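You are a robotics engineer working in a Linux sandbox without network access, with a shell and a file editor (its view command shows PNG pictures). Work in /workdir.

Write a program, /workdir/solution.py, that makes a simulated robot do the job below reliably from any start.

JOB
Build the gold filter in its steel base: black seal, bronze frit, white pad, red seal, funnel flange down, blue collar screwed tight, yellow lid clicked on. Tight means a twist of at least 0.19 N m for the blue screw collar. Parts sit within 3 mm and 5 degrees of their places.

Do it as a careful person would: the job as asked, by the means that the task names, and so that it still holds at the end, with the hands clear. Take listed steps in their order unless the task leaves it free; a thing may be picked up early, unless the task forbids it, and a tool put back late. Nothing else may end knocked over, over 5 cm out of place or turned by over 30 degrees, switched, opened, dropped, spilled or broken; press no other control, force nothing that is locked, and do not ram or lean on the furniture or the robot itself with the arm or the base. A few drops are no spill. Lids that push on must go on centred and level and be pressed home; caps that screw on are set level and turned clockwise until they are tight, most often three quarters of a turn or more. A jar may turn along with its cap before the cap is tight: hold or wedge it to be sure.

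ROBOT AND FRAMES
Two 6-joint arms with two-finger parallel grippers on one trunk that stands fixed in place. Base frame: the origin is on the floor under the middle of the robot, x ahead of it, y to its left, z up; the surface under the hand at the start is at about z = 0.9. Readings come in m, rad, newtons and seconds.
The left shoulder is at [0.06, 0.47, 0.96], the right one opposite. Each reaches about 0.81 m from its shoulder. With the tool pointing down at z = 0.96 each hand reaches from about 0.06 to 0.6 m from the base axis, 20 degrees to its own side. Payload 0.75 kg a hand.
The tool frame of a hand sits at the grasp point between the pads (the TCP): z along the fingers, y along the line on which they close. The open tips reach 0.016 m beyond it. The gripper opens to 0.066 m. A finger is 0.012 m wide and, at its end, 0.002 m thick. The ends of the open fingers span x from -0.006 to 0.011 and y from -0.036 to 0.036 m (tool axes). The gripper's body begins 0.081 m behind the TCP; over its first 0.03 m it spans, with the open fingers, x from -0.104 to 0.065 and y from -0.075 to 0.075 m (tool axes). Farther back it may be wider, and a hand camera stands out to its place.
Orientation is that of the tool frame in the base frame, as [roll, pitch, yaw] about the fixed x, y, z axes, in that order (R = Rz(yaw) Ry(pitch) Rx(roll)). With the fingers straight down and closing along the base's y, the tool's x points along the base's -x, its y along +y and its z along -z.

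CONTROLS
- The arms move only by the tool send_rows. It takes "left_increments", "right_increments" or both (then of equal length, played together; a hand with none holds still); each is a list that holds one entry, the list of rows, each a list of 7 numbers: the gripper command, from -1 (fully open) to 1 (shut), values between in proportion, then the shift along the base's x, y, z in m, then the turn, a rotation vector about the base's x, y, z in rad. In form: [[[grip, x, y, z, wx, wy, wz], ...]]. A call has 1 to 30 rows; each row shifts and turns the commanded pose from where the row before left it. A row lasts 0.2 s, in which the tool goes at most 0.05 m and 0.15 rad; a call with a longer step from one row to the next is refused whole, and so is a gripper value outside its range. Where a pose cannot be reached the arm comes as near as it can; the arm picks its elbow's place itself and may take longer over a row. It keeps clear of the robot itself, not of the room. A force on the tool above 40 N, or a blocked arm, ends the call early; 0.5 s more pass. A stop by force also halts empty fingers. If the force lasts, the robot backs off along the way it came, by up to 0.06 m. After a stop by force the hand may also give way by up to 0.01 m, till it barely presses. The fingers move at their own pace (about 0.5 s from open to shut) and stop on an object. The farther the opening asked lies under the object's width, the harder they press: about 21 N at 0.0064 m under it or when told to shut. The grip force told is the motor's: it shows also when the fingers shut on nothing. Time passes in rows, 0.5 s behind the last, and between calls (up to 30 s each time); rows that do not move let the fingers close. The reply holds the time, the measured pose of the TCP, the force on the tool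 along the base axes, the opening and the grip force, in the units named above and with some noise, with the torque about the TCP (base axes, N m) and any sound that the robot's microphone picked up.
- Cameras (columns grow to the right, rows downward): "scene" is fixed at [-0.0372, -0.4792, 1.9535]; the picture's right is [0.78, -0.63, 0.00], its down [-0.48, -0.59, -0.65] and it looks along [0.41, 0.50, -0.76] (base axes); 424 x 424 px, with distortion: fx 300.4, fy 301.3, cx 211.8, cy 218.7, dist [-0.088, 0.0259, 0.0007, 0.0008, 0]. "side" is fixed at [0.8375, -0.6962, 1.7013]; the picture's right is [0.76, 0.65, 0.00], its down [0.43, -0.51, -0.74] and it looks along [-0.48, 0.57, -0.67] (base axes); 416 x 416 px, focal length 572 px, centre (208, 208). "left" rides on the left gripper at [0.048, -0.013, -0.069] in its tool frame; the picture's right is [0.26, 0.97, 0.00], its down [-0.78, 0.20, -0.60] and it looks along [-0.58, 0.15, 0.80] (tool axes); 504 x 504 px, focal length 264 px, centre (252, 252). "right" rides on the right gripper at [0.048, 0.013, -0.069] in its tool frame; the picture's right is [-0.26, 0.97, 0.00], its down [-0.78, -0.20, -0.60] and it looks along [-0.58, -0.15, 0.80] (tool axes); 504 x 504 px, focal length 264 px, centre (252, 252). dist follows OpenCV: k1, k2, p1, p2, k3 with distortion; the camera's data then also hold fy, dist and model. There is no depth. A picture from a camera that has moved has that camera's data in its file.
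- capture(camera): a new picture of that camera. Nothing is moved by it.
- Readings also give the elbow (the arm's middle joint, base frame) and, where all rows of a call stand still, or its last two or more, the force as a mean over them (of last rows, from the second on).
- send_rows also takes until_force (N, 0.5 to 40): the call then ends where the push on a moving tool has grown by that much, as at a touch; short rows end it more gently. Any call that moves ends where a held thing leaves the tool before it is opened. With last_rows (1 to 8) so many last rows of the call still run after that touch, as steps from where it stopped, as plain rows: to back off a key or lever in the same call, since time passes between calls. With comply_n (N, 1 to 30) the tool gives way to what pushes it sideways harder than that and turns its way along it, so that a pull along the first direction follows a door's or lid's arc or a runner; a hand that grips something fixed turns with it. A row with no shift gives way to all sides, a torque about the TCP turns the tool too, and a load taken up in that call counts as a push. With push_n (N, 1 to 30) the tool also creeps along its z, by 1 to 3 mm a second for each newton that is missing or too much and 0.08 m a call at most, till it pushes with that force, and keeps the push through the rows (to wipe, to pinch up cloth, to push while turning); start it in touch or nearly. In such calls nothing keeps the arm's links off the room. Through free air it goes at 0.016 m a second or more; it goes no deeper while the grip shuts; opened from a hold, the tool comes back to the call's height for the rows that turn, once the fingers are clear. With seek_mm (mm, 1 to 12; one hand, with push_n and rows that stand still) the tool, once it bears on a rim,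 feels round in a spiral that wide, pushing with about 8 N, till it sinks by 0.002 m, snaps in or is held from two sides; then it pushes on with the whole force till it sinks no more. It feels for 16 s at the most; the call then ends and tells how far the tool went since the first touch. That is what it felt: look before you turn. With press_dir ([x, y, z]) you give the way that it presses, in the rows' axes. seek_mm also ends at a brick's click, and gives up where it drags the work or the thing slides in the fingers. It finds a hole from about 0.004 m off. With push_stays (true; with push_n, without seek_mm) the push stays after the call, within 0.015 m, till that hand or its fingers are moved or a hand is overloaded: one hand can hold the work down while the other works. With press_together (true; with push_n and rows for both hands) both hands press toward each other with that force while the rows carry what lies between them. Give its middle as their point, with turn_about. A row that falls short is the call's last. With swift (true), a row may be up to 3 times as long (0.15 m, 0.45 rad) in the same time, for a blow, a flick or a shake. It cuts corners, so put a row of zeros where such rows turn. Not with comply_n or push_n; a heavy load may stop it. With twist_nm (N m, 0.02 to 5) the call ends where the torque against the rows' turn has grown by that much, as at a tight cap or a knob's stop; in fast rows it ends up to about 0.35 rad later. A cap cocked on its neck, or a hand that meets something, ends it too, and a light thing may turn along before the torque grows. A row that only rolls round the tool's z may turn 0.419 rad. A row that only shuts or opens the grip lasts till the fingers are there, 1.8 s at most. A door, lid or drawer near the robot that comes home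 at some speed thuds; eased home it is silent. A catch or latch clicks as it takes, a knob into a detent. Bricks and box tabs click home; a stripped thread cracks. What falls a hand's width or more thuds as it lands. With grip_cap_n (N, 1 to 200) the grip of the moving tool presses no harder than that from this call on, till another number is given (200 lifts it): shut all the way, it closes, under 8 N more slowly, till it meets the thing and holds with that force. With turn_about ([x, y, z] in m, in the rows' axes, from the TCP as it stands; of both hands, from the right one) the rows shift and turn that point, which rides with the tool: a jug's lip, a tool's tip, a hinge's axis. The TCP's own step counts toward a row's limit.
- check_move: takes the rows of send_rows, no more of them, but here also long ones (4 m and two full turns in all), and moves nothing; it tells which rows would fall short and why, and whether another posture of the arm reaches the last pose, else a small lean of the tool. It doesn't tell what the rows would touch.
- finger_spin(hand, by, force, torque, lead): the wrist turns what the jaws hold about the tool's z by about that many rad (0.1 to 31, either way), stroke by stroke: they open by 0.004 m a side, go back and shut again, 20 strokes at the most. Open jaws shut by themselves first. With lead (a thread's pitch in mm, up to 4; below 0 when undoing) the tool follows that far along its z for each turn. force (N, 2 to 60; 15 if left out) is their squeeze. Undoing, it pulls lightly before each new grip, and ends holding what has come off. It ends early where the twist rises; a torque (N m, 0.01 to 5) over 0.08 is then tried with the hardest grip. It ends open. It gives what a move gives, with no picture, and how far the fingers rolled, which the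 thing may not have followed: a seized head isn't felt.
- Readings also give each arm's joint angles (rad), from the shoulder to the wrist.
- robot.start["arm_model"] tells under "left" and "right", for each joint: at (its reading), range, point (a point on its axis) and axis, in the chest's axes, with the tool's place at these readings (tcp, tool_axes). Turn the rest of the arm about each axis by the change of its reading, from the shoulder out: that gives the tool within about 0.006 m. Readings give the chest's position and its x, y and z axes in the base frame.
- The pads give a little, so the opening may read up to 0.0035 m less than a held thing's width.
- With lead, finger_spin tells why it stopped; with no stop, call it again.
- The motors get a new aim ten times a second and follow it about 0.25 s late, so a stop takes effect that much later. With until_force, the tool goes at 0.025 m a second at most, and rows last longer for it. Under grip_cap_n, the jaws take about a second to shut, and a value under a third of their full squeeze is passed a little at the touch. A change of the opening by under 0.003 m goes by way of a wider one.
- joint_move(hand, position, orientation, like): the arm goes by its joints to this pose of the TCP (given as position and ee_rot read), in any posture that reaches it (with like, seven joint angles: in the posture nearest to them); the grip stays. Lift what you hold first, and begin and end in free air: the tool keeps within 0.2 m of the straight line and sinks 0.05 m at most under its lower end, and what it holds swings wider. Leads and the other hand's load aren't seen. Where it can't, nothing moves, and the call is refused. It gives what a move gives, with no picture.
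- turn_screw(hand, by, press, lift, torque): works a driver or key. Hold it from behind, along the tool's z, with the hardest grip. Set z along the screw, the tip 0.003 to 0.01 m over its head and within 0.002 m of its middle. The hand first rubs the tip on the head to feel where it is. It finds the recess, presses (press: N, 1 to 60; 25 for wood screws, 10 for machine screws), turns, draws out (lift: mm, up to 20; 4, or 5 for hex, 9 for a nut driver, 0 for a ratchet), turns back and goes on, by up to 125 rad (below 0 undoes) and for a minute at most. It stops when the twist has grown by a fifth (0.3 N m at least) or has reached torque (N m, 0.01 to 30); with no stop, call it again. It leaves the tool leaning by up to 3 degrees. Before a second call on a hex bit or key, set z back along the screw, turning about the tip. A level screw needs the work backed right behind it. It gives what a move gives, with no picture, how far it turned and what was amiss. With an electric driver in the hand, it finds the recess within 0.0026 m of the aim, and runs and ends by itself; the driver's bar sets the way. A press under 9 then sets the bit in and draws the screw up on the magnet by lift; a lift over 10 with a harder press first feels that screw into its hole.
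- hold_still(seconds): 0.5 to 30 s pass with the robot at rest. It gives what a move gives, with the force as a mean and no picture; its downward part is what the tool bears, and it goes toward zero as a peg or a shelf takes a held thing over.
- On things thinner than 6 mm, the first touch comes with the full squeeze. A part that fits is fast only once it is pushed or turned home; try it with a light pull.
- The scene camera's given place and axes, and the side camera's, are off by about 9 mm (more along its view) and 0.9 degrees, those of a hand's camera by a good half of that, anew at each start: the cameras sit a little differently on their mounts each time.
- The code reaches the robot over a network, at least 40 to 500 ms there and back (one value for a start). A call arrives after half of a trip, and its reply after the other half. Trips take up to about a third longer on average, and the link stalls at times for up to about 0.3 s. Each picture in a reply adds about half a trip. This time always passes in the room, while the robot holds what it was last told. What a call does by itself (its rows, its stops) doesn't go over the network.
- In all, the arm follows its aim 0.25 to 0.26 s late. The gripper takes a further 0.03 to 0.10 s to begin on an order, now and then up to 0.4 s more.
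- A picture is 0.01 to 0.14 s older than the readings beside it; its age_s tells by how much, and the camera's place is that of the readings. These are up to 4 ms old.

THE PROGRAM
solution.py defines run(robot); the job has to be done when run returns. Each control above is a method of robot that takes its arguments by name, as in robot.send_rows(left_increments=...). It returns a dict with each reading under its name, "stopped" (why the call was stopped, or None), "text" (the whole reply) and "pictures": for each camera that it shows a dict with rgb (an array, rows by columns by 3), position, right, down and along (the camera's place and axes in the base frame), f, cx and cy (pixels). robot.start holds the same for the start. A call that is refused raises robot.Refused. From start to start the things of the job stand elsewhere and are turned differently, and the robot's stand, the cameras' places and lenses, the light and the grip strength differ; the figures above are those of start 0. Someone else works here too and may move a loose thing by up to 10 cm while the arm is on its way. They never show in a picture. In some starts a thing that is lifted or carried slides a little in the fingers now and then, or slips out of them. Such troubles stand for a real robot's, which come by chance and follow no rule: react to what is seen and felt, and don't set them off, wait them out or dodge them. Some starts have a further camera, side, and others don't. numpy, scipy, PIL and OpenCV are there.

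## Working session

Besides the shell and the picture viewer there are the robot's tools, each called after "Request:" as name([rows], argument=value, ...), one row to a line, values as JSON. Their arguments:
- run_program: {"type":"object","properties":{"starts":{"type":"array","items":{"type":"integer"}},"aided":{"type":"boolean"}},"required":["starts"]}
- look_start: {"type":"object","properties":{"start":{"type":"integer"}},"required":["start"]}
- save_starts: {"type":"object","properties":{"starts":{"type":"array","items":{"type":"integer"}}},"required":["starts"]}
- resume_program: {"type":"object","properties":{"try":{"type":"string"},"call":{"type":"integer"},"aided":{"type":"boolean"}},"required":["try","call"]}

Start 0 reads:
clock: 0.0
left_position: [0.2782, 0.0783, 1.1214]
left_ee_rot: [3.128, -0.007, 3.138]
left_wrist_force: [0.5, -0.1, 0.1]
left_moment: [0.02, 0.0, -0.01]
left_gripper_width: 0.0659
left_grasp_force: 0.0
left_joint angles: [1.063, 0.4, 0.0, 0.801, 0.0, 1.957, 1.058]
left_elbow: [0.144, 0.3199, 1.2129]
right_position: [0.2947, -0.1949, 1.1225]
right_ee_rot: [-3.131, -0.011, -3.138]
right_wrist_force: [-0.6, -0.2, 0.5]
right_moment: [0.03, -0.01, 0.0]
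right_gripper_width: 0.0659
right_grasp_force: 0.2
right_joint angles: [0.864, 0.04, 0.0, 1.312, 0.002, 1.805, 0.859]
right_elbow: [0.107, -0.4149, 1.257]
chest position: [-0.0, 0.0, 0.96]
chest axes: [[1.0, 0.0, 0.0], [0.0, 1.0, 0.0], [0.0, 0.0, 1.0]]
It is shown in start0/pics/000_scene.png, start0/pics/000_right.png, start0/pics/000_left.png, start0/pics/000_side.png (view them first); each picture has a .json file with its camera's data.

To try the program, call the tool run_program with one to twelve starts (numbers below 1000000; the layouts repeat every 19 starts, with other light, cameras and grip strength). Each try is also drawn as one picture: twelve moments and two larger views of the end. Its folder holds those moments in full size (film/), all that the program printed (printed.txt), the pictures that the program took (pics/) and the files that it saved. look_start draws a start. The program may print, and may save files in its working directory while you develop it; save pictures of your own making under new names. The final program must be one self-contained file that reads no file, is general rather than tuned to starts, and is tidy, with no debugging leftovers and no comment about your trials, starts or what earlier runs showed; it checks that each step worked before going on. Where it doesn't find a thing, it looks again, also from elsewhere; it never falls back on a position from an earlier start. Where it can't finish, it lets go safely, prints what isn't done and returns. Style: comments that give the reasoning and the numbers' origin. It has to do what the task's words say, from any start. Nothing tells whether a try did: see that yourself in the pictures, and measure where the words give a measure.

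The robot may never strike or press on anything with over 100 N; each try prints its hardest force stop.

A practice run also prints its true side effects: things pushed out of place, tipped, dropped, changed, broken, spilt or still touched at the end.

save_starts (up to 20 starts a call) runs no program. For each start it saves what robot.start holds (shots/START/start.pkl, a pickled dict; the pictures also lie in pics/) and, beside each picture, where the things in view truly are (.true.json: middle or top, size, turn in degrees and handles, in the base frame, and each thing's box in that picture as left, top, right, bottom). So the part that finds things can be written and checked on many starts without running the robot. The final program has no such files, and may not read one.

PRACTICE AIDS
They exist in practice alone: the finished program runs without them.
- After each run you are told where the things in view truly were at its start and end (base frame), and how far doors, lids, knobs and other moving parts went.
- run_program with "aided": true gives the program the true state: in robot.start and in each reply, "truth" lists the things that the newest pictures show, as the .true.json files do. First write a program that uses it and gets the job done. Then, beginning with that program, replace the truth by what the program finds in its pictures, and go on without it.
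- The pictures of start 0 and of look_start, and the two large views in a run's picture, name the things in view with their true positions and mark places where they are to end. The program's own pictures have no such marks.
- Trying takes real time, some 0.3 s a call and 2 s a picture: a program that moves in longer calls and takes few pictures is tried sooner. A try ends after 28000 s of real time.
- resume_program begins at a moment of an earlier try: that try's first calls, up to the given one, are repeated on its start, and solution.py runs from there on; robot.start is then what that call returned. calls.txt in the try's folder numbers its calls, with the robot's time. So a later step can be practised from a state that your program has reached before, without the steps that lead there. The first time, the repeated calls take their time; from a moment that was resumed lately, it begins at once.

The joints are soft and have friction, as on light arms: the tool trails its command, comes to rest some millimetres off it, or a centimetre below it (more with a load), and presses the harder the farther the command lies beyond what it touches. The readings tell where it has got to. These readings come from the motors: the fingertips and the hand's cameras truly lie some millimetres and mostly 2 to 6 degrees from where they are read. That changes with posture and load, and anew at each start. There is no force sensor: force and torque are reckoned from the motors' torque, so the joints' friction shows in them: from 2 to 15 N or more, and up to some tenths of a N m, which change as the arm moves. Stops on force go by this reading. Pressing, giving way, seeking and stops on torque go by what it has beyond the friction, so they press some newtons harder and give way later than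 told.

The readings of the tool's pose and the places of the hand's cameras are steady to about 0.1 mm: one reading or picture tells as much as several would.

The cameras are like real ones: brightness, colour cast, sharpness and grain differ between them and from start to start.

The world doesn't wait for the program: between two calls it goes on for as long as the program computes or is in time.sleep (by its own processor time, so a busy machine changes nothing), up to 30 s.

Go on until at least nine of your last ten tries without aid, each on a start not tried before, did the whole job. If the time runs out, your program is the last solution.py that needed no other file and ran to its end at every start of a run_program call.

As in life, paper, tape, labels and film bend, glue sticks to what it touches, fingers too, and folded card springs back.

```bash
cd /workdir; ls -laR . | head -50; nproc; free -g; python3 -c "import cv2, numpy, scipy; print(cv2.__version__, numpy.__version__, scipy.__version__)"; python3 --version; pip list 2>/dev/null
```

```text
.:
total 16
drwxr-xr-x  4 agent agent 4096 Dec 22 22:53 .
drwxr-xr-x 22 root  root  4096 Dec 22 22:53 ..
drwxr-xr-x  2 agent agent 4096 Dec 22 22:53 pics
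drwxr-xr-x  3 agent agent 4096 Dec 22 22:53 start0

./pics:
total 8
drwxr-xr-x 2 agent agent 4096 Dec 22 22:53 .
drwxr-xr-x 4 agent agent 4096 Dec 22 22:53 ..

./start0:
total 12
drwxr-xr-x 3 agent agent 4096 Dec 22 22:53 .
drwxr-xr-x 4 agent agent 4096 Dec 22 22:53 ..
drwxr-xr-x 2 agent agent 4096 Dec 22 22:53 pics

./start0/pics:
total 1360
drwxr-xr-x 2 agent agent   4096 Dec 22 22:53 .
drwxr-xr-x 3 agent agent   4096 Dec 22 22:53 ..
-rw-r--r-- 1 agent agent    197 Jan  1  1970 000_left.json
-rw-r--r-- 1 agent agent 363634 Jan  1  1970 000_left.png
-rw-r--r-- 1 agent agent    199 Jan  1  1970 000_right.json
-rw-r--r-- 1 agent agent 385765 Jan  1  1970 000_right.png
-rw-r--r-- 1 agent agent    277 Jan  1  1970 000_scene.json
-rw-r--r-- 1 agent agent 298176 Jan  1  1970 000_scene.png
-rw-r--r-- 1 agent agent    196 Jan  1  1970 000_side.json
-rw-r--r-- 1 agent agent 312209 Jan  1  1970 000_side.png
2
               total        used        free      shared  buff/cache   available
Mem:               3           0           3           0           0           3
Swap:              0           0           0
4.12.0 2.3.5 1.16.1
Python 3.13.15
```

View /workdir/start0/pics/000_scene.png

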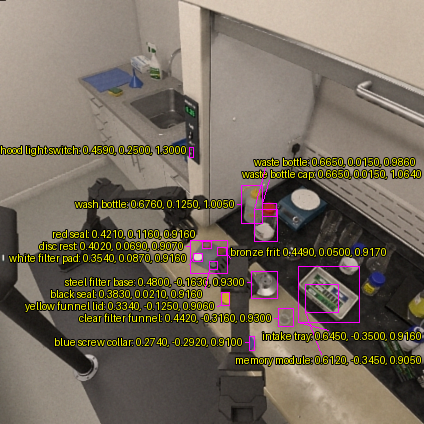

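View /workdir/start0/pics/000_right.png

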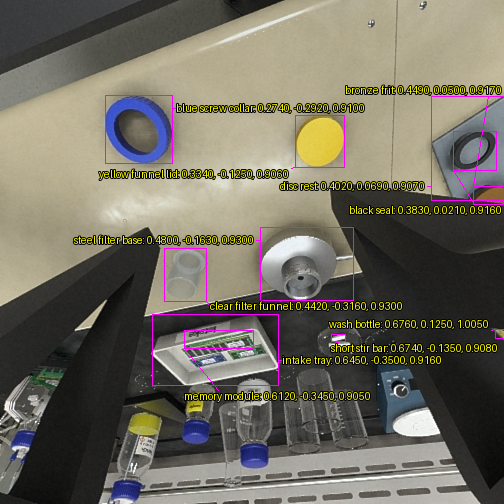

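View /workdir/start0/pics/000_left.png

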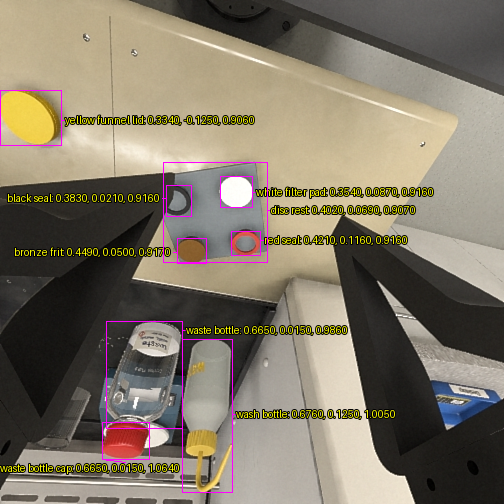

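View /workdir/start0/pics/000_side.png

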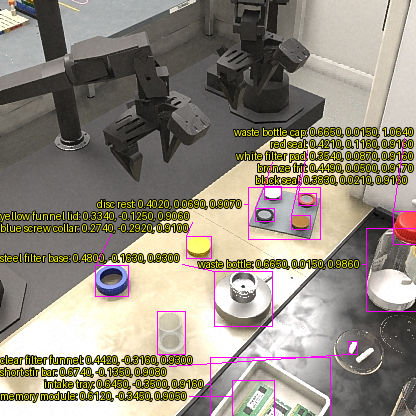

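Request:
save_starts(starts=[0,1,2,3,4,5,6,7,8,9,10,11,12,13,14,15,16,17,18])

```text
shots/0: start.pkl, pics/000_scene.true.json, pics/000_right.true.json, pics/000_left.true.json, pics/000_side.true.json
shots/1: start.pkl, pics/000_scene.true.json, pics/000_right.true.json, pics/000_left.true.json, pics/000_side.true.json
shots/2: start.pkl, pics/000_scene.true.json, pics/000_right.true.json, pics/000_left.true.json, pics/000_side.true.json
shots/3: start.pkl, pics/000_scene.true.json, pics/000_right.true.json, pics/000_left.true.json, pics/000_side.true.json
shots/4: start.pkl, pics/000_scene.true.json, pics/000_right.true.json, pics/000_left.true.json, pics/000_side.true.json
shots/5: start.pkl, pics/000_scene.true.json, pics/000_right.true.json, pics/000_left.true.json, pics/000_side.true.json
shots/6: start.pkl, pics/000_scene.true.json, pics/000_right.true.json, pics/000_left.true.json, pics/000_side.true.json
shots/7: start.pkl, pics/000_scene.true.json, pics/000_right.true.json, pics/000_left.true.json, pics/000_side.true.json
shots/8: start.pkl, pics/000_scene.true.json, pics/000_right.true.json, pics/000_left.true.json, pics/000_side.true.json
shots/9: start.pkl, pics/000_scene.true.json, pics/000_right.true.json, pics/000_left.true.json, pics/000_side.true.json
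shots/10: start.pkl, pics/000_scene.true.json, pics/000_right.true.json, pics/000_left.true.json, pics/000_side.true.json
shots/11: start.pkl, pics/000_scene.true.json, pics/000_right.true.json, pics/000_left.true.json, pics/000_side.true.json
shots/12: start.pkl, pics/000_scene.true.json, pics/000_right.true.json, pics/000_left.true.json, pics/000_side.true.json
shots/13: start.pkl, pics/000_scene.true.json, pics/000_right.true.json, pics/000_left.true.json, pics/000_side.true.json
shots/14: start.pkl, pics/000_scene.true.json, pics/000_right.true.json, pics/000_left.true.json, pics/000_side.true.json
shots/15: start.pkl, pics/000_scene.true.json, pics/000_right.true.json, pics/000_left.true.json, pics/000_side.true.json
shots/16: start.pkl, pics/000_scene.true.json, pics/000_right.true.json, pics/000_left.true.json, pics/000_side.true.json
shots/17: start.pkl, pics/000_scene.true.json, pics/000_right.true.json, pics/000_left.true.json, pics/000_side.true.json
shots/18: start.pkl, pics/000_scene.true.json, pics/000_right.true.json, pics/000_left.true.json, pics/000_side.true.json
```

```bash
cd /workdir; cat start0/pics/*.json; echo; ls -R shots | head -40
```

```text
{"position": [0.2309, 0.0647, 1.1914], "right": [-0.2521, 0.9676, 0.0176], "down": [0.7803, 0.1925, 0.595], "along": [0.5723, 0.1637, -0.8036], "f": 263.7, "cx": 252.0, "cy": 252.0, "age_s": 0.038}{"position": [0.248, -0.1827, 1.1922], "right": [0.2526, 0.9675, -0.0118], "down": [0.7826, -0.1971, 0.5904], "along": [0.5689, -0.1584, -0.807], "f": 263.7, "cx": 252.0, "cy": 252.0, "age_s": 0.044}{"position": [-0.0372, -0.4792, 1.9535], "right": [0.7794, -0.6265, 0.0], "down": [-0.4776, -0.5942, -0.6472], "along": [0.4055, 0.5044, -0.7623], "f": 300.4, "cx": 211.8, "cy": 218.7, "fy": 301.3, "dist": [-0.088,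 0.0259, 0.0007, 0.0008, 0], "model": "radial", "age_s": 0.048}{"position": [0.8375, -0.6962, 1.7013], "right": [0.7632, 0.6462, 0.0], "down": [0.4316, -0.5098, -0.7442], "along": [-0.4808, 0.568, -0.668], "f": 571.5, "cx": 208.0, "cy": 208.0, "age_s": 0.042}
shots:
0
1
10
11
12
13
14
15
16
17
18
2
3
4
5
6
7
8
9

shots/0:
pics
start.pkl

shots/0/pics:
000_left.json
000_left.png
000_left.true.json
000_right.json
000_right.png
000_right.true.json
000_scene.json
000_scene.png
000_scene.true.json
000_side.json
000_side.png
000_side.true.json

shots/1:
```

```bash
cd /workdir; cat shots/0/pics/000_scene.true.json; echo; echo; cat shots/0/pics/000_right.true.json; echo; python3 -c "
import pickle, pprint
s=pickle.load(open('shots/0/start.pkl','rb'))
for k,v in s.items():
    if k=='pictures':
        for c,p in v.items(): print(c,{a:(b if a!='rgb' else b.shape) for a,b in p.items()})
    else: print(k); pprint.pprint(v,width=200)
"
```

```text
{"time_s": 0.0, "things": [{"name": "steel filter base", "centre": [0.48, -0.163, 0.93], "size": [0.1, 0.122, 0.06], "yaw": -7.0, "tilt": 0, "foot_top_z": [0.9, 0.96], "box": [251, 271, 277, 298]}, {"name": "black seal", "centre": [0.383, 0.021, 0.916], "size": [0.037, 0.037, 0.003], "yaw": -67.0, "tilt": 0, "foot_top_z": [0.915, 0.918], "box": [209, 261, 217, 269]}, {"name": "bronze frit", "centre": [0.449, 0.05, 0.917], "size": [0.037, 0.037, 0.004], "yaw": -67.0, "tilt": 0, "foot_top_z": [0.915, 0.919], "box": [217, 247, 226, 255]}, {"name": "white filter pad", "centre": [0.354, 0.087, 0.916], "size": [0.037, 0.037, 0.002], "yaw": -67.0, "tilt": 0, "foot_top_z": [0.915, 0.917], "box": [193, 253, 202, 261]}, {"name": "red seal", "centre": [0.421, 0.116, 0.916], "size": [0.037, 0.037, 0.003], "yaw": -67.0, "tilt": 0, "foot_top_z": [0.915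, 0.918], "box": [202, 241, 211, 248]}, {"name": "clear filter funnel", "centre": [0.442, -0.316, 0.93], "size": [0.045, 0.045, 0.06], "yaw": 70.0, "tilt": 0, "foot_top_z": [0.9, 0.96], "box": [278, 308, 293, 326]}, {"name": "blue screw collar", "centre": [0.274, -0.292, 0.91], "size": [0.057, 0.057, 0.02], "yaw": 30.0, "tilt": 0, "foot_top_z": [0.9, 0.92], "box": [249, 336, 254, 350]}, {"name": "yellow funnel lid", "centre": [0.334, -0.125, 0.906], "size": [0.047, 0.047, 0.012], "yaw": 96.0, "tilt": 0, "foot_top_z": [0.9, 0.912], "box": [221, 292, 229, 305]}, {"name": "disc rest", "centre": [0.402, 0.069, 0.907], "size": [0.125, 0.125, 0.015], "yaw": -67.0, "tilt": 0, "foot_top_z": [0.9, 0.915], "box": [190, 240, 227, 273]}, {"name": "hood light switch", "centre": [0.459, 0.25, 1.3], "moves": "turns", "axis": [0.0, 1.0, 0.0], "pivot": [0.461, 0.25, 1.3], "now": 14.0, "shut_open": [-14.0, 14.0], "box": [189, 147, 193, 157]}, {"name": "waste bottle cap", "centre": [0.665, 0.015, 1.064], "size": [0.052, 0.052, 0.025], "yaw": -90.0, "tilt": 0, "foot_top_z": [1.051, 1.076], "box": [262, 203, 276, 216]}, {"name": "memory module", "centre": [0.612, -0.345, 0.905], "size": [0.133, 0.03, 0.002], "yaw": -85.0, "tilt": 0, "foot_top_z": [0.904, 0.906], "box": [305, 284, 338, 312]}, {"name": "waste bottle", "centre": [0.665, 0.015, 0.986], "size": [0.086, 0.086, 0.172], "yaw": -90.0, "tilt": 0, "foot_top_z": [0.9, 1.072], "box": [254, 209, 277, 241]}, {"name": "wash bottle", "centre": [0.676, 0.125, 1.005], "size": [0.103, 0.074, 0.209], "yaw": -30.0, "tilt": 0, "foot_top_z": [0.9, 1.109], "box": [241, 185, 262, 223]}, {"name": "short stir bar", "centre": [0.674, -0.135, 0.908], "size": [0.025, 0.008, 0.008], "yaw": -82.0, "tilt": 0, "foot_top_z": [0.904, 0.912]}, {"name": "intake tray",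 "centre": [0.645, -0.35, 0.916], "size": [0.19, 0.124, 0.032], "yaw": -86.0, "tilt": 0, "foot_top_z": [0.9, 0.932], "box": [298, 266, 359, 322]}]}

{"time_s": 0.0, "things": [{"name": "steel filter base", "centre": [0.48, -0.163, 0.93], "size": [0.1, 0.122, 0.06], "yaw": -7.0, "tilt": 0, "foot_top_z": [0.9, 0.96], "box": [260, 227, 353, 300]}, {"name": "black seal", "centre": [0.383, 0.021, 0.916], "size": [0.037, 0.037, 0.003], "yaw": -67.0, "tilt": 0, "foot_top_z": [0.915, 0.918], "box": [453, 131, 496, 170]}, {"name": "bronze frit", "centre": [0.449, 0.05, 0.917], "size": [0.037, 0.037, 0.004], "yaw": -67.0, "tilt": 0, "foot_top_z": [0.915, 0.919], "box": [473, 186, 504, 204]}, {"name": "white filter pad", "centre": [0.354, 0.087, 0.916], "size": [0.037, 0.037, 0.002], "yaw": -67.0, "tilt": 0, "foot_top_z": [0.915, 0.917]}, {"name": "red seal", "centre": [0.421, 0.116, 0.916], "size": [0.037, 0.037, 0.003], "yaw": -67.0, "tilt": 0, "foot_top_z": [0.915, 0.918]}, {"name": "clear filter funnel", "centre": [0.442, -0.316, 0.93], "size": [0.045, 0.045, 0.06], "yaw": 70.0, "tilt": 0, "foot_top_z": [0.9, 0.96], "box": [164, 248, 206, 301]}, {"name": "blue screw collar", "centre": [0.274, -0.292, 0.91], "size": [0.057, 0.057, 0.02], "yaw": 30.0, "tilt": 0, "foot_top_z": [0.9, 0.92], "box": [105, 95, 172, 163]}, {"name": "yellow funnel lid", "centre": [0.334, -0.125, 0.906], "size": [0.047, 0.047, 0.012], "yaw": 96.0, "tilt": 0, "foot_top_z": [0.9, 0.912], "box": [295, 115, 344, 167]}, {"name": "disc rest", "centre": [0.402, 0.069, 0.907], "size": [0.125, 0.125, 0.015], "yaw": -67.0, "tilt": 0, "foot_top_z": [0.9, 0.915], "box": [431, 96, 504, 200]}, {"name": "hood light switch", "centre": [0.459, 0.25, 1.3], "moves": "turns", "axis": [0.0, 1.0, 0.0], "pivot": [0.461, 0.25,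 1.3], "now": 14.0, "shut_open": [-14.0, 14.0]}, {"name": "waste bottle cap", "centre": [0.665, 0.015, 1.064], "size": [0.052, 0.052, 0.025], "yaw": -90.0, "tilt": 0, "foot_top_z": [1.051, 1.076]}, {"name": "memory module", "centre": [0.612, -0.345, 0.905], "size": [0.133, 0.03, 0.002], "yaw": -85.0, "tilt": 0, "foot_top_z": [0.904, 0.906], "box": [184, 330, 253, 348]}, {"name": "waste bottle", "centre": [0.665, 0.015, 0.986], "size": [0.086, 0.086, 0.172], "yaw": -90.0, "tilt": 0, "foot_top_z": [0.9, 1.072]}, {"name": "wash bottle", "centre": [0.676, 0.125, 1.005], "size": [0.103, 0.074, 0.209], "yaw": -30.0, "tilt": 0, "foot_top_z": [0.9, 1.109], "box": [495, 329, 504, 338]}, {"name": "short stir bar", "centre": [0.674, -0.135, 0.908], "size": [0.025, 0.008, 0.008], "yaw": -82.0, "tilt": 0, "foot_top_z": [0.904, 0.912], "box": [331, 334, 345, 341]}, {"name": "intake tray", "centre": [0.645, -0.35, 0.916], "size": [0.19, 0.124, 0.032], "yaw": -86.0, "tilt": 0, "foot_top_z": [0.9, 0.932], "box": [152, 314, 278, 385]}]}
stopped
None
text
('clock: 0.0\n'
 'left_position: [0.2782, 0.0783, 1.1214]\n'
 'left_ee_rot: [3.128, -0.007, 3.138]\n'
 'left_wrist_force: [0.5, -0.1, 0.1]\n'
 'left_moment: [0.02, 0.0, -0.01]\n'
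 'left_gripper_width: 0.0659\n'
 'left_grasp_force: 0.0\n'
 'left_joint angles: [1.063, 0.4, 0.0, 0.801, 0.0, 1.957, 1.058]\n'
 'left_elbow: [0.144, 0.3199, 1.2129]\n'
 'right_position: [0.2947, -0.1949, 1.1225]\n'
 'right_ee_rot: [-3.131, -0.011, -3.138]\n'
 'right_wrist_force: [-0.6, -0.2, 0.5]\n'
 'right_moment: [0.03, -0.01, 0.0]\n'
 'right_gripper_width: 0.0659\n'
 'right_grasp_force: 0.2\n'
 'right_joint angles: [0.864, 0.04, 0.0, 1.312, 0.002, 1.805, 0.859]\n'
 'right_elbow: [0.107, -0.4149, 1.257]\n'
 'chest position: [-0.0, 0.0, 0.96]\n'
 'chest axes: [[1.0, 0.0, 0.0], [0.0, 1.0, 0.0], [0.0, 0.0, 1.0]]')
clock
0.0
left_position
[0.2782, 0.0783, 1.1214]
left_ee_rot
[3.128, -0.007, 3.138]
left_wrist_force
[0.5, -0.1, 0.1]
left_moment
[0.02, 0.0, -0.01]
left_gripper_width
0.0659
left_grasp_force
0.0
left_joint angles
[1.063, 0.4, 0.0, 0.801, 0.0, 1.957, 1.058]
left_elbow
[0.144, 0.3199, 1.2129]
right_position
[0.2947, -0.1949, 1.1225]
right_ee_rot
[-3.131, -0.011, -3.138]
right_wrist_force
[-0.6, -0.2, 0.5]
right_moment
[0.03, -0.01, 0.0]
right_gripper_width
0.0659
right_grasp_force
0.2
right_joint angles
[0.864, 0.04, 0.0, 1.312, 0.002, 1.805, 0.859]
right_elbow
[0.107, -0.4149, 1.257]
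chest position
[-0.0, 0.0, 0.96]
chest axes
[[1.0, 0.0, 0.0], [0.0, 1.0, 0.0], [0.0, 0.0, 1.0]]
scene {'position': array([-0.0372, -0.4792,  1.9535]), 'right': array([ 0.7794, -0.6265,  0.    ]), 'down': array([-0.4776, -0.5942, -0.6472]), 'along': array([ 0.4055,  0.5044, -0.7623]), 'f': 300.4, 'cx': 211.8, 'cy': 218.7, 'fy': 301.3, 'dist': array([-0.088 ,  0.0259,  0.0007,  0.0008,  0.    ]), 'model': 'radial', 'age_s': 0.048, 'rgb': (424, 424, 3)}
right {'position': array([ 0.248 , -0.1827,  1.1922]), 'right': array([ 0.2526,  0.9675, -0.0118]), 'down': array([ 0.7826, -0.1971,  0.5904]), 'along': array([ 0.5689, -0.1584, -0.807 ]), 'f': 263.7, 'cx': 252.0, 'cy': 252.0, 'age_s': 0.044, 'rgb': (504, 504, 3)}
left {'position': array([0.2309, 0.0647, 1.1914]), 'right': array([-0.2521,  0.9676,  0.0176]), 'down': array([0.7803, 0.1925, 0.595 ]), 'along': array([ 0.5723,  0.1637, -0.8036]), 'f': 263.7, 'cx': 252.0, 'cy': 252.0, 'age_s': 0.038, 'rgb': (504, 504, 3)}
side {'position': array([ 0.8375, -0.6962,  1.7013]), 'right': array([0.7632, 0.6462, 0.    ]), 'down': array([ 0.4316, -0.5098, -0.7442]), 'along': array([-0.4808,  0.568 , -0.668 ]), 'f': 571.5, 'cx': 208.0, 'cy': 208.0, 'age_s': 0.042, 'rgb': (416, 416, 3)}
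arm_model
{'left': {'at': [1.06256, 0.40038, 0.0, 0.80128, -0.00035, 1.95651, 1.05784],
          'axis': [[0.0, 0.0, -1.0], [0.8736, 0.4866, 0.0], [0.0, 0.0, 0.0], [0.8736, 0.4866, 0.0], [-0.4538, 0.8148, -0.3607], [0.8736, 0.4867, 0.0004], [0.0078, -0.0148, 0.9999]],
          'point': [[0.06, 0.47, -0.0481], [0.06, 0.47, 0.0], [0.06, 0.47, 0.0], [0.1436, 0.3199, 0.2531], [0.2343, 0.157, 0.3252], [0.2797, 0.0755, 0.3613], [0.2789, 0.077, 0.2565]],
          'range': [[-3.05433, 3.05433], [-1.81514, 1.22173], [0.0, 0.0], [0.03491, 3.10669], [-3.05433, 3.05433], [-1.8326, 2.19911], [-3.05433, 3.05433]],
          'slides': [False, False, False, False, False, False, False],
          'tcp': [0.2783, 0.0784, 0.1616],
          'tool_axes': [[-1.0, 0.0039, 0.007], [0.004, 0.9999, 0.0147], [-0.007, 0.0148, -0.9999]]},
 'right': {'at': [0.86341, 0.04084, 0.0, 1.31196, 0.00192, 1.80484, 0.85923],
           'axis': [[0.0, 0.0, 1.0], [-0.76, 0.6499, 0.0], [0.0, 0.0, 0.0], [-0.76, 0.6499, 0.0], [0.6345, 0.742, 0.2163], [-0.7603, 0.6496, 0.0018], [-0.0118, -0.011, -0.9999]],
           'point': [[0.06, -0.47, -0.048], [0.06, -0.47, 0.0], [0.06, -0.47, 0.0], [0.1066, -0.4155, 0.2973], [0.2335, -0.2671, 0.3406], [0.297, -0.1929, 0.3622], [0.2958, -0.194, 0.2575]],
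           'range': [[-3.05433, 3.05433], [-1.81514, 1.22173], [0.0, 0.0], [0.03491, 3.10669], [-3.05433, 3.05433], [-1.8326, 2.19911], [-3.05433, 3.05433]],
           'slides': [False, False, False, False, False, False, False],
           'tcp': [0.2947, -0.1951, 0.1625],
           'tool_axes': [[-0.9999, -0.0037, 0.0111], [-0.0038, 0.9999, -0.011], [-0.011, -0.011, -0.9999]]}}
```

```bash
cd /workdir; mkdir -p tools view; cat > tools/table.py <<'E'
import json,pickle,glob
names=["steel filter base","black seal","bronze frit","white filter pad","red seal","clear filter funnel","blue screw collar","yellow funnel lid","disc rest"]
for s in range(19):
    st=pickle.load(open(f'shots/{s}/start.pkl','rb'))
    T={}
    for f in glob.glob(f'shots/{s}/pics/*.true.json'):
        for t in json.load(open(f))['things']: T[t['name']]=t
    print('start',s,list(st['pictures']),st['left_position'],st['right_position'],st['chest position'],st['arm_model']['left']['point'][1],st['arm_model']['right']['point'][1], st['pictures']['scene']['position'])
    for n in names:
        t=T.get(n)
        print('   ',n,t and (t['centre'],t['size'],t['yaw']))
    print('    others',[(n,t['centre']) for n,t in T.items() if n not in names])
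E
python3 tools/table.py
```

```text
start 0 ['scene', 'right', 'left', 'side'] [0.2782, 0.0783, 1.1214] [0.2947, -0.1949, 1.1225] [-0.0, 0.0, 0.96] [0.06, 0.47, 0.0] [0.06, -0.47, 0.0] [-0.0372 -0.4792  1.9535]
    steel filter base ([0.48, -0.163, 0.93], [0.1, 0.122, 0.06], -7.0)
    black seal ([0.383, 0.021, 0.916], [0.037, 0.037, 0.003], -67.0)
    bronze frit ([0.449, 0.05, 0.917], [0.037, 0.037, 0.004], -67.0)
    white filter pad ([0.354, 0.087, 0.916], [0.037, 0.037, 0.002], -67.0)
    red seal ([0.421, 0.116, 0.916], [0.037, 0.037, 0.003], -67.0)
    clear filter funnel ([0.442, -0.316, 0.93], [0.045, 0.045, 0.06], 70.0)
    blue screw collar ([0.274, -0.292, 0.91], [0.057, 0.057, 0.02], 30.0)
    yellow funnel lid ([0.334, -0.125, 0.906], [0.047, 0.047, 0.012], 96.0)
    disc rest ([0.402, 0.069, 0.907], [0.125, 0.125, 0.015], -67.0)
    others [('hood light switch', [0.459, 0.25, 1.3]), ('waste bottle cap', [0.665, 0.015, 1.064]), ('memory module', [0.612, -0.345, 0.905]), ('waste bottle', [0.665, 0.015, 0.986]), ('wash bottle', [0.676, 0.125, 1.005]), ('short stir bar', [0.674, -0.135, 0.908]), ('intake tray', [0.645, -0.35, 0.916])]
start 1 ['scene', 'right', 'left', 'side'] [0.303, 0.1826, 1.1214] [0.2838, -0.0536, 1.1206] [0.0001, -0.0, 0.9598] [0.06, 0.47, 0.0] [0.06, -0.47, 0.0] [-0.9292  1.4447  2.0888]
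    steel filter base ([0.325, 0.036, 0.93], [0.1, 0.122, 0.06], -91.0)
    black seal ([0.284, 0.18, 0.916], [0.037, 0.037, 0.003], -111.0)
    bronze frit ([0.352, 0.154, 0.917], [0.037, 0.037, 0.004], -111.0)
    white filter pad ([0.31, 0.247, 0.916], [0.037, 0.037, 0.002], -111.0)
    red seal ([0.378, 0.222, 0.916], [0.037, 0.037, 0.003], -111.0)
    clear filter funnel ([0.357, -0.274, 0.93], [0.045, 0.045, 0.06], -127.0)
    blue screw collar ([0.466, -0.169, 0.91], [0.057, 0.057, 0.02], -150.0)
    yellow funnel lid ([0.3, -0.06, 0.906], [0.047, 0.047, 0.012], -180.0)
    disc rest ([0.331, 0.201, 0.907], [0.125, 0.125, 0.015], -111.0)
    others [('waste bottle cap', [0.665, 0.115, 1.064]), ('waste bottle', [0.665, 0.115, 0.986]), ('wash bottle', [0.676, 0.224, 1.005]), ('memory module', [0.612, -0.245, 0.905]), ('short stir bar', [0.674, -0.035, 0.908])]
start 2 ['scene', 'right', 'left', 'side'] [0.2793, 0.0732, 1.1215] [0.2991, -0.1885, 1.1227] [0.0, 0.0001, 0.9598] [0.06, 0.47, 0.0] [0.06, -0.47, 0.0] [-0.3572 -0.5068  1.6385]
    steel filter base ([0.381, -0.097, 0.93], [0.1, 0.122, 0.06], -24.0)
    black seal ([0.385, 0.031, 0.916], [0.037, 0.037, 0.003], -61.0)
    bronze frit ([0.449, 0.066, 0.917], [0.037, 0.037, 0.004], -61.0)
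    white filter pad ([0.351, 0.095, 0.916], [0.037, 0.037, 0.002], -61.0)
    red seal ([0.414, 0.129, 0.916], [0.037, 0.037, 0.003], -61.0)
    clear filter funnel ([0.323, -0.241, 0.93], [0.045, 0.045, 0.06], 52.0)
    blue screw collar ([0.31, -0.329, 0.91], [0.057, 0.057, 0.02], 149.0)
    yellow funnel lid ([0.471, -0.231, 0.906], [0.047, 0.047, 0.012], 138.0)
    disc rest ([0.4, 0.08, 0.907], [0.125, 0.125, 0.015], -61.0)
    others [('hood light switch', [0.459, 0.25, 1.3]), ('waste bottle cap', [0.665, 0.015, 1.064]), ('memory module', [0.612, -0.345, 0.905]), ('waste bottle', [0.665, 0.015, 0.986]), ('short stir bar', [0.674, -0.135, 0.908]), ('intake tray', [0.645, -0.35, 0.916]), ('wash bottle', [0.676, 0.124, 1.005])]
start 3 ['scene', 'right', 'left', 'side'] [0.2691, 0.1063, 1.121] [0.2685, -0.1065, 1.1207] [-0.0001, 0.0, 0.9601] [0.06, 0.47, 0.0] [0.06, -0.47, 0.0] [ 0.4528 -0.7362  1.5881]
    steel filter base ([0.363, -0.023, 0.93], [0.1, 0.122, 0.06], -86.0)
    black seal ([0.363, 0.081, 0.916], [0.037, 0.037, 0.003], -80.0)
    bronze frit ([0.434, 0.093, 0.917], [0.037, 0.037, 0.004], -80.0)
    white filter pad ([0.351, 0.152, 0.916], [0.037, 0.037, 0.002], -80.0)
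    red seal ([0.422, 0.164, 0.916], [0.037, 0.037, 0.003], -80.0)
    clear filter funnel ([0.482, -0.066, 0.93], [0.045, 0.045, 0.06], 169.0)
    blue screw collar ([0.382, -0.23, 0.91], [0.057, 0.057, 0.02], -92.0)
    yellow funnel lid ([0.461, -0.144, 0.906], [0.047, 0.047, 0.012], -65.0)
    disc rest ([0.392, 0.122, 0.907], [0.125, 0.125, 0.015], -80.0)
    others [('hood light switch', [0.509, 0.3, 1.3]), ('waste bottle cap', [0.715, 0.065, 1.064])]
start 4 ['scene', 'right', 'left', 'side'] [0.3113, 0.1682, 1.1229] [0.2547, -0.6525, 1.1168] [-0.0001, 0.0, 0.96] [0.06, 0.47, 0.0] [0.06, -0.47, 0.0] [ 0.1275 -0.6242  2.2204]
    steel filter base ([0.501, -0.079, 0.93], [0.1, 0.122, 0.06], -48.0)
    black seal ([0.399, 0.18, 0.916], [0.037, 0.037, 0.003], -108.0)
    bronze frit ([0.467, 0.158, 0.917], [0.037, 0.037, 0.004], -108.0)
    white filter pad ([0.421, 0.249, 0.916], [0.037, 0.037, 0.002], -108.0)
    red seal ([0.489, 0.227, 0.916], [0.037, 0.037, 0.003], -108.0)
    clear filter funnel ([0.557, -0.222, 0.93], [0.045, 0.045, 0.06], 102.0)
    blue screw collar ([0.429, -0.223, 0.91], [0.057, 0.057, 0.02], -125.0)
    yellow funnel lid ([0.397, 0.055, 0.906], [0.047, 0.047, 0.012], -82.0)
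    disc rest ([0.444, 0.204, 0.907], [0.125, 0.125, 0.015], -108.0)
    others [('steel thumb nut', [0.43, -0.748, 0.982]), ('clear head cover', [0.43, -0.8, 0.97]), ('worn brown roller', [0.409, -0.8, 0.947]), ('black rotor plate', [0.43, -0.8, 0.968]), ('white roller', [0.44, -0.782, 0.947]), ('spare roller head', [0.43, -0.8, 0.942]), ('hood light switch', [0.559, 0.35, 1.3])]
start 5 ['scene', 'right', 'left', 'side'] [0.2859, 0.0451, 1.1216] [0.312, -0.2794, 1.1547] [0.0001, -0.0002, 0.9602] [0.06, 0.47, 0.0] [0.06, -0.47, 0.0] [-0.3942 -0.3231  1.831 ]
    steel filter base ([0.315, -0.187, 0.93], [0.1, 0.122, 0.06], -15.0)
    black seal ([0.364, -0.017, 0.916], [0.037, 0.037, 0.003], -92.0)
    bronze frit ([0.436, -0.02, 0.917], [0.037, 0.037, 0.004], -92.0)
    white filter pad ([0.366, 0.055, 0.916], [0.037, 0.037, 0.002], -92.0)
    red seal ([0.438, 0.052, 0.916], [0.037, 0.037, 0.003], -92.0)
    clear filter funnel ([0.339, -0.356, 0.93], [0.045, 0.045, 0.06], 140.0)
    blue screw collar ([0.466, -0.164, 0.91], [0.057, 0.057, 0.02], -68.0)
    yellow funnel lid ([0.471, -0.274, 0.906], [0.047, 0.047, 0.012], -20.0)
    disc rest ([0.401, 0.017, 0.907], [0.125, 0.125, 0.015], -92.0)
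    others [('hood light switch', [0.459, 0.2, 1.3]), ('waste bottle cap', [0.665, -0.035, 1.064]), ('memory module', [0.646, -0.402, 0.905]), ('waste bottle', [0.665, -0.035, 0.986]), ('wash bottle', [0.676, 0.075, 1.005]), ('intake tray', [0.645, -0.4, 0.916])]
start 6 ['scene', 'right', 'left', 'side'] [0.3109, 0.1692, 1.1208] [0.2795, -0.0711, 1.1209] [0.0001, -0.0001, 0.9602] [0.06, 0.47, 0.0] [0.06, -0.47, 0.0] [ 0.3144 -0.2489  2.2216]
    steel filter base ([0.424, 0.023, 0.93], [0.1, 0.122, 0.06], -84.0)
    black seal ([0.482, 0.147, 0.916], [0.037, 0.037, 0.003], -71.0)
    bronze frit ([0.55, 0.171, 0.917], [0.037, 0.037, 0.004], -71.0)
    white filter pad ([0.458, 0.214, 0.916], [0.037, 0.037, 0.002], -71.0)
    red seal ([0.526, 0.238, 0.916], [0.037, 0.037, 0.003], -71.0)
    clear filter funnel ([0.442, -0.142, 0.93], [0.045, 0.045, 0.06], 82.0)
    blue screw collar ([0.54, -0.14, 0.91], [0.057, 0.057, 0.02], -132.0)
    yellow funnel lid ([0.393, -0.267, 0.906], [0.047, 0.047, 0.012], 52.0)
    disc rest ([0.504, 0.192, 0.907], [0.125, 0.125, 0.015], -71.0)
    others []
start 7 ['scene', 'right', 'left', 'side'] [0.2596, 0.1281, 1.1222] [0.2726, -0.0952, 1.122] [-0.0, -0.0002, 0.96] [0.06, 0.47, 0.0] [0.06, -0.47, 0.0] [-0.1766 -1.257   1.92  ]
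    steel filter base ([0.437, -0.065, 0.93], [0.1, 0.122, 0.06], 113.0)
    black seal ([0.388, 0.127, 0.916], [0.037, 0.037, 0.003], -88.0)
    bronze frit ([0.46, 0.129, 0.917], [0.037, 0.037, 0.004], -88.0)
    white filter pad ([0.386, 0.198, 0.916], [0.037, 0.037, 0.002], -88.0)
    red seal ([0.458, 0.201, 0.916], [0.037, 0.037, 0.003], -88.0)
    clear filter funnel ([0.546, 0.146, 0.93], [0.045, 0.045, 0.06], -91.0)
    blue screw collar ([0.517, -0.246, 0.91], [0.057, 0.057, 0.02], 58.0)
    yellow funnel lid ([0.528, 0.055, 0.906], [0.047, 0.047, 0.012], 75.0)
    disc rest ([0.423, 0.164, 0.907], [0.125, 0.125, 0.015], -88.0)
    others [('hood light switch', [0.559, 0.35, 1.3])]
start 8 ['scene', 'right', 'left', 'side'] [0.2625, 0.1219, 1.1222] [0.279, -0.0747, 1.1218] [0.0, 0.0001, 0.96] [0.06, 0.47, 0.0] [0.06, -0.47, 0.0] [ 0.2256 -0.1811  2.2618]
    steel filter base ([0.359, -0.029, 0.93], [0.1, 0.122, 0.06], 107.0)
    black seal ([0.346, 0.1, 0.916], [0.037, 0.037, 0.003], -84.0)
    bronze frit ([0.418, 0.108, 0.917], [0.037, 0.037, 0.004], -84.0)
    white filter pad ([0.339, 0.172, 0.916], [0.037, 0.037, 0.002], -84.0)
    red seal ([0.41, 0.179, 0.916], [0.037, 0.037, 0.003], -84.0)
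    clear filter funnel ([0.323, -0.151, 0.93], [0.045, 0.045, 0.06], -70.0)
    blue screw collar ([0.497, -0.009, 0.91], [0.057, 0.057, 0.02], -102.0)
    yellow funnel lid ([0.36, -0.275, 0.906], [0.047, 0.047, 0.012], -141.0)
    disc rest ([0.378, 0.14, 0.907], [0.125, 0.125, 0.015], -84.0)
    others []
start 9 ['scene', 'right', 'left', 'side'] [0.3019, 0.185, 1.1227] [0.2798, -0.0724, 1.1219] [-0.0001, -0.0, 0.9602] [0.06, 0.47, 0.0] [0.06, -0.47, 0.0] [ 0.3418 -0.2364  2.1565]
    steel filter base ([0.477, 0.005, 0.93], [0.1, 0.122, 0.06], 67.0)
    black seal ([0.34, 0.201, 0.916], [0.037, 0.037, 0.003], -117.0)
    bronze frit ([0.404, 0.169, 0.917], [0.037, 0.037, 0.004], -117.0)
    white filter pad ([0.372, 0.266, 0.916], [0.037, 0.037, 0.002], -117.0)
    red seal ([0.436, 0.233, 0.916], [0.037, 0.037, 0.003], -117.0)
    clear filter funnel ([0.347, 0.076, 0.93], [0.045, 0.045, 0.06], -80.0)
    blue screw collar ([0.505, -0.125, 0.91], [0.057, 0.057, 0.02], 103.0)
    yellow funnel lid ([0.373, -0.154, 0.906], [0.047, 0.047, 0.012], -64.0)
    disc rest ([0.388, 0.217, 0.907], [0.125, 0.125, 0.015], -117.0)
    others [('waste bottle cap', [0.715, 0.115, 1.064])]
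start 10 ['scene', 'right', 'left', 'side'] [0.2802, 0.0696, 1.1209] [0.2847, -0.2098, 1.1219] [-0.0001, 0.0, 0.96] [0.06, 0.47, 0.0] [0.06, -0.47, 0.0] [ 0.4424 -0.8238  1.507 ]
    steel filter base ([0.341, -0.081, 0.93], [0.1, 0.122, 0.06], -80.0)
    black seal ([0.365, 0.062, 0.916], [0.037, 0.037, 0.003], -97.0)
    bronze frit ([0.436, 0.053, 0.917], [0.037, 0.037, 0.004], -97.0)
    white filter pad ([0.374, 0.134, 0.916], [0.037, 0.037, 0.002], -97.0)
    red seal ([0.446, 0.124, 0.916], [0.037, 0.037, 0.003], -97.0)
    clear filter funnel ([0.281, -0.21, 0.93], [0.045, 0.045, 0.06], -19.0)
    blue screw collar ([0.312, -0.305, 0.91], [0.057, 0.057, 0.02], 135.0)
    yellow funnel lid ([0.41, -0.193, 0.906], [0.047, 0.047, 0.012], -63.0)
    disc rest ([0.405, 0.093, 0.907], [0.125, 0.125, 0.015], -97.0)
    others [('hood light switch', [0.459, 0.25, 1.3]), ('waste bottle cap', [0.665, 0.015, 1.064]), ('memory module', [0.646, -0.352, 0.905]), ('waste bottle', [0.665, 0.015, 0.986]), ('wash bottle', [0.676, 0.125, 1.005]), ('intake tray', [0.645, -0.35, 0.916])]
start 11 ['scene', 'right', 'left', 'side'] [0.2589, 0.1298, 1.1216] [0.2665, -0.1125, 1.1214] [-0.0002, 0.0001, 0.9599] [0.06, 0.47, 0.0] [0.06, -0.47, 0.0] [ 0.0804 -0.2326  2.2009]
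    steel filter base ([0.427, -0.023, 0.93], [0.1, 0.122, 0.06], -87.0)
    black seal ([0.404, 0.131, 0.916], [0.037, 0.037, 0.003], -100.0)
    bronze frit ([0.475, 0.118, 0.917], [0.037, 0.037, 0.004], -100.0)
    white filter pad ([0.417, 0.201, 0.916], [0.037, 0.037, 0.002], -100.0)
    red seal ([0.488, 0.189, 0.916], [0.037, 0.037, 0.003], -100.0)
    clear filter funnel ([0.407, -0.136, 0.93], [0.045, 0.045, 0.06], -14.0)
    blue screw collar ([0.517, -0.169, 0.91], [0.057, 0.057, 0.02], -89.0)
    yellow funnel lid ([0.417, -0.33, 0.906], [0.047, 0.047, 0.012], 110.0)
    disc rest ([0.446, 0.16, 0.907], [0.125, 0.125, 0.015], -100.0)
    others [('hood light switch', [0.559, 0.3, 1.3])]
start 12 ['scene', 'right', 'left', 'side'] [0.2763, 0.0857, 1.1204] [0.2658, -0.1131, 1.1211] [-0.0, -0.0, 0.9598] [0.06, 0.47, 0.0] [0.06, -0.47, 0.0] [-0.3097 -1.3226  1.4828]
    steel filter base ([0.346, -0.078, 0.93], [0.1, 0.122, 0.06], -89.0)
    black seal ([0.286, 0.114, 0.916], [0.037, 0.037, 0.003], -121.0)
    bronze frit ([0.347, 0.077, 0.917], [0.037, 0.037, 0.004], -121.0)
    white filter pad ([0.324, 0.176, 0.916], [0.037, 0.037, 0.002], -121.0)
    red seal ([0.385, 0.138, 0.916], [0.037, 0.037, 0.003], -121.0)
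    clear filter funnel ([0.467, 0.078, 0.93], [0.045, 0.045, 0.06], 81.0)
    blue screw collar ([0.423, -0.202, 0.91], [0.057, 0.057, 0.02], 124.0)
    yellow funnel lid ([0.478, -0.109, 0.906], [0.047, 0.047, 0.012], -3.0)
    disc rest ([0.336, 0.126, 0.907], [0.125, 0.125, 0.015], -121.0)
    others [('waste bottle cap', [0.665, 0.065, 1.064]), ('waste bottle', [0.665, 0.065, 0.986]), ('memory module', [0.612, -0.295, 0.905])]
start 13 ['scene', 'right', 'left', 'side'] [0.2853, 0.0424, 1.1215] [0.2587, -0.1299, 1.1222] [-0.0001, 0.0002, 0.96] [0.06, 0.47, 0.0] [0.06, -0.47, 0.0] [-0.04    1.7607  2.0289]
    steel filter base ([0.451, -0.103, 0.93], [0.1, 0.122, 0.06], 156.0)
    black seal ([0.281, 0.071, 0.916], [0.037, 0.037, 0.003], -105.0)
    bronze frit ([0.35, 0.052, 0.917], [0.037, 0.037, 0.004], -105.0)
    white filter pad ([0.3, 0.141, 0.916], [0.037, 0.037, 0.002], -105.0)
    red seal ([0.369, 0.122, 0.916], [0.037, 0.037, 0.003], -105.0)
    clear filter funnel ([0.298, -0.07, 0.93], [0.045, 0.045, 0.06], 96.0)
    blue screw collar ([0.407, -0.326, 0.91], [0.057, 0.057, 0.02], 178.0)
    yellow funnel lid ([0.472, 0.029, 0.906], [0.047, 0.047, 0.012], -74.0)
    disc rest ([0.325, 0.097, 0.907], [0.125, 0.125, 0.015], -105.0)
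    others [('waste bottle cap', [0.665, 0.015, 1.064]), ('waste bottle', [0.665, 0.015, 0.986]), ('wash bottle', [0.676, 0.124, 1.005])]
start 14 ['scene', 'right', 'left', 'side'] [0.2779, 0.0781, 1.1216] [0.3082, -0.1735, 1.147] [-0.0001, 0.0001, 0.9599] [0.06, 0.47, 0.0] [0.06, -0.47, 0.0] [-0.4324 -0.7566  1.8262]
    steel filter base ([0.377, -0.102, 0.93], [0.1, 0.122, 0.06], 14.0)
    black seal ([0.346, 0.041, 0.916], [0.037, 0.037, 0.003], -97.0)
    bronze frit ([0.418, 0.032, 0.917], [0.037, 0.037, 0.004], -97.0)
    white filter pad ([0.355, 0.112, 0.916], [0.037, 0.037, 0.002], -97.0)
    red seal ([0.427, 0.103, 0.916], [0.037, 0.037, 0.003], -97.0)
    clear filter funnel ([0.304, -0.321, 0.93], [0.045, 0.045, 0.06], -153.0)
    blue screw collar ([0.313, -0.233, 0.91], [0.057, 0.057, 0.02], -104.0)
    yellow funnel lid ([0.498, -0.24, 0.906], [0.047, 0.047, 0.012], 41.0)
    disc rest ([0.386, 0.072, 0.907], [0.125, 0.125, 0.015], -97.0)
    others [('hood light switch', [0.459, 0.25, 1.3]), ('waste bottle cap', [0.665, 0.015, 1.064]), ('waste bottle', [0.665, 0.015, 0.986]), ('memory module', [0.612, -0.345, 0.905]), ('wash bottle', [0.676, 0.124, 1.005]), ('short stir bar', [0.674, -0.135, 0.908])]
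start 15 ['scene', 'right', 'left', 'side'] [0.2672, 0.1104, 1.1219] [0.2596, -0.1263, 1.1224] [0.0, 0.0001, 0.96] [0.06, 0.47, 0.0] [0.06, -0.47, 0.0] [-0.5515 -1.7286  1.5718]
    steel filter base ([0.389, -0.08, 0.93], [0.1, 0.122, 0.06], -121.0)
    black seal ([0.341, 0.088, 0.916], [0.037, 0.037, 0.003], -84.0)
    bronze frit ([0.413, 0.096, 0.917], [0.037, 0.037, 0.004], -84.0)
    white filter pad ([0.333, 0.16, 0.916], [0.037, 0.037, 0.002], -84.0)
    red seal ([0.405, 0.168, 0.916], [0.037, 0.037, 0.003], -84.0)
    clear filter funnel ([0.378, -0.212, 0.93], [0.045, 0.045, 0.06], 13.0)
    blue screw collar ([0.521, -0.216, 0.91], [0.057, 0.057, 0.02], 57.0)
    yellow funnel lid ([0.499, 0.057, 0.906], [0.047, 0.047, 0.012], -87.0)
    disc rest ([0.373, 0.128, 0.907], [0.125, 0.125, 0.015], -84.0)
    others []
start 16 ['scene', 'right', 'left', 'side'] [0.2777, 0.0809, 1.1218] [0.2665, -0.1112, 1.1222] [0.0001, 0.0, 0.9602] [0.06, 0.47, 0.0] [0.06, -0.47, 0.0] [0.2208 1.722  2.1901]
    steel filter base ([0.469, -0.046, 0.93], [0.1, 0.122, 0.06], 96.0)
    black seal ([0.365, 0.063, 0.916], [0.037, 0.037, 0.003], -89.0)
    bronze frit ([0.437, 0.064, 0.917], [0.037, 0.037, 0.004], -89.0)
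    white filter pad ([0.364, 0.135, 0.916], [0.037, 0.037, 0.002], -89.0)
    red seal ([0.436, 0.136, 0.916], [0.037, 0.037, 0.003], -89.0)
    clear filter funnel ([0.355, -0.034, 0.93], [0.045, 0.045, 0.06], -145.0)
    blue screw collar ([0.475, -0.177, 0.91], [0.057, 0.057, 0.02], 59.0)
    yellow funnel lid ([0.346, -0.188, 0.906], [0.047, 0.047, 0.012], 115.0)
    disc rest ([0.401, 0.099, 0.907], [0.125, 0.125, 0.015], -89.0)
    others [('hood light switch', [0.509, 0.3, 1.3]), ('waste bottle cap', [0.715, 0.065, 1.064])]
start 17 ['scene', 'right', 'left', 'side'] [0.2689, 0.1075, 1.1211] [0.2769, -0.0825, 1.1205] [-0.0001, 0.0001, 0.9602] [0.06, 0.47, 0.0] [0.06, -0.47, 0.0] [-0.5811 -1.7979  1.612 ]
    steel filter base ([0.393, 0.024, 0.93], [0.1, 0.122, 0.06], -84.0)
    black seal ([0.433, 0.133, 0.916], [0.037, 0.037, 0.003], -77.0)
    bronze frit ([0.503, 0.15, 0.917], [0.037, 0.037, 0.004], -77.0)
    white filter pad ([0.416, 0.203, 0.916], [0.037, 0.037, 0.002], -77.0)
    red seal ([0.486, 0.22, 0.916], [0.037, 0.037, 0.003], -77.0)
    clear filter funnel ([0.354, -0.117, 0.93], [0.045, 0.045, 0.06], -66.0)
    blue screw collar ([0.475, -0.285, 0.91], [0.057, 0.057, 0.02], -139.0)
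    yellow funnel lid ([0.437, -0.162, 0.906], [0.047, 0.047, 0.012], -76.0)
    disc rest ([0.459, 0.176, 0.907], [0.125, 0.125, 0.015], -77.0)
    others [('hood light switch', [0.509, 0.35, 1.3])]
start 18 ['scene', 'right', 'left', 'side'] [0.301, 0.186, 1.1214] [0.2809, -0.0675, 1.1206] [-0.0001, 0.0001, 0.96] [0.06, 0.47, 0.0] [0.06, -0.47, 0.0] [0.4147 1.9988 2.1023]
    steel filter base ([0.325, 0.042, 0.93], [0.1, 0.122, 0.06], -70.0)
    black seal ([0.363, 0.191, 0.916], [0.037, 0.037, 0.003], -65.0)
    bronze frit ([0.428, 0.222, 0.917], [0.037, 0.037, 0.004], -65.0)
    white filter pad ([0.332, 0.257, 0.916], [0.037, 0.037, 0.002], -65.0)
    red seal ([0.398, 0.287, 0.916], [0.037, 0.037, 0.003], -65.0)
    clear filter funnel ([0.27, -0.134, 0.93], [0.045, 0.045, 0.06], -29.0)
    blue screw collar ([0.393, -0.237, 0.91], [0.057, 0.057, 0.02], 149.0)
    yellow funnel lid ([0.455, -0.001, 0.906], [0.047, 0.047, 0.012], 67.0)
    disc rest ([0.38, 0.239, 0.907], [0.125, 0.125, 0.015], -65.0)
    others [('waste bottle cap', [0.665, 0.165, 1.064]), ('waste bottle', [0.665, 0.165, 0.986]), ('wash bottle', [0.676, 0.274, 1.005]), ('memory module', [0.612, -0.195, 0.905])]
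```

```bash
cd /workdir; cat > tools/mont.py <<'E'
import sys,cv2,numpy as np
def mont(files,cols,out,scale=1.0,size=None):
    ims=[cv2.imread(f) if isinstance(f,str) else f for f in files]
    if size is None: size=(int(ims[0].shape[1]*scale),int(ims[0].shape[0]*scale))
    ims=[cv2.resize(i,size,interpolation=cv2.INTER_CUBIC if size[0]>i.shape[1] else cv2.INTER_AREA) for i in ims]
    for k,(i,f) in enumerate(zip(ims,files)):
        if isinstance(f,str): cv2.putText(i,f[-22:],(2,12),0,0.45,(0,255,255),1)
    while len(ims)%cols: ims.append(np.zeros_like(ims[0]))
    cv2.imwrite(out,np.vstack([np.hstack(ims[i:i+cols]) for i in range(0,len(ims),cols)]))
if __name__=='__main__':
    mont(sys.argv[4:],int(sys.argv[2]),sys.argv[1],float(sys.argv[3]))
E
python3 tools/mont.py view/a.png 2 1.8 shots/0/pics/000_{right,left,side,scene}.png
python3 tools/mont.py view/b.png 4 1 shots/{1,2,3,4,5,6}/pics/000_{right,left}.png
```

```text
(no output)
```

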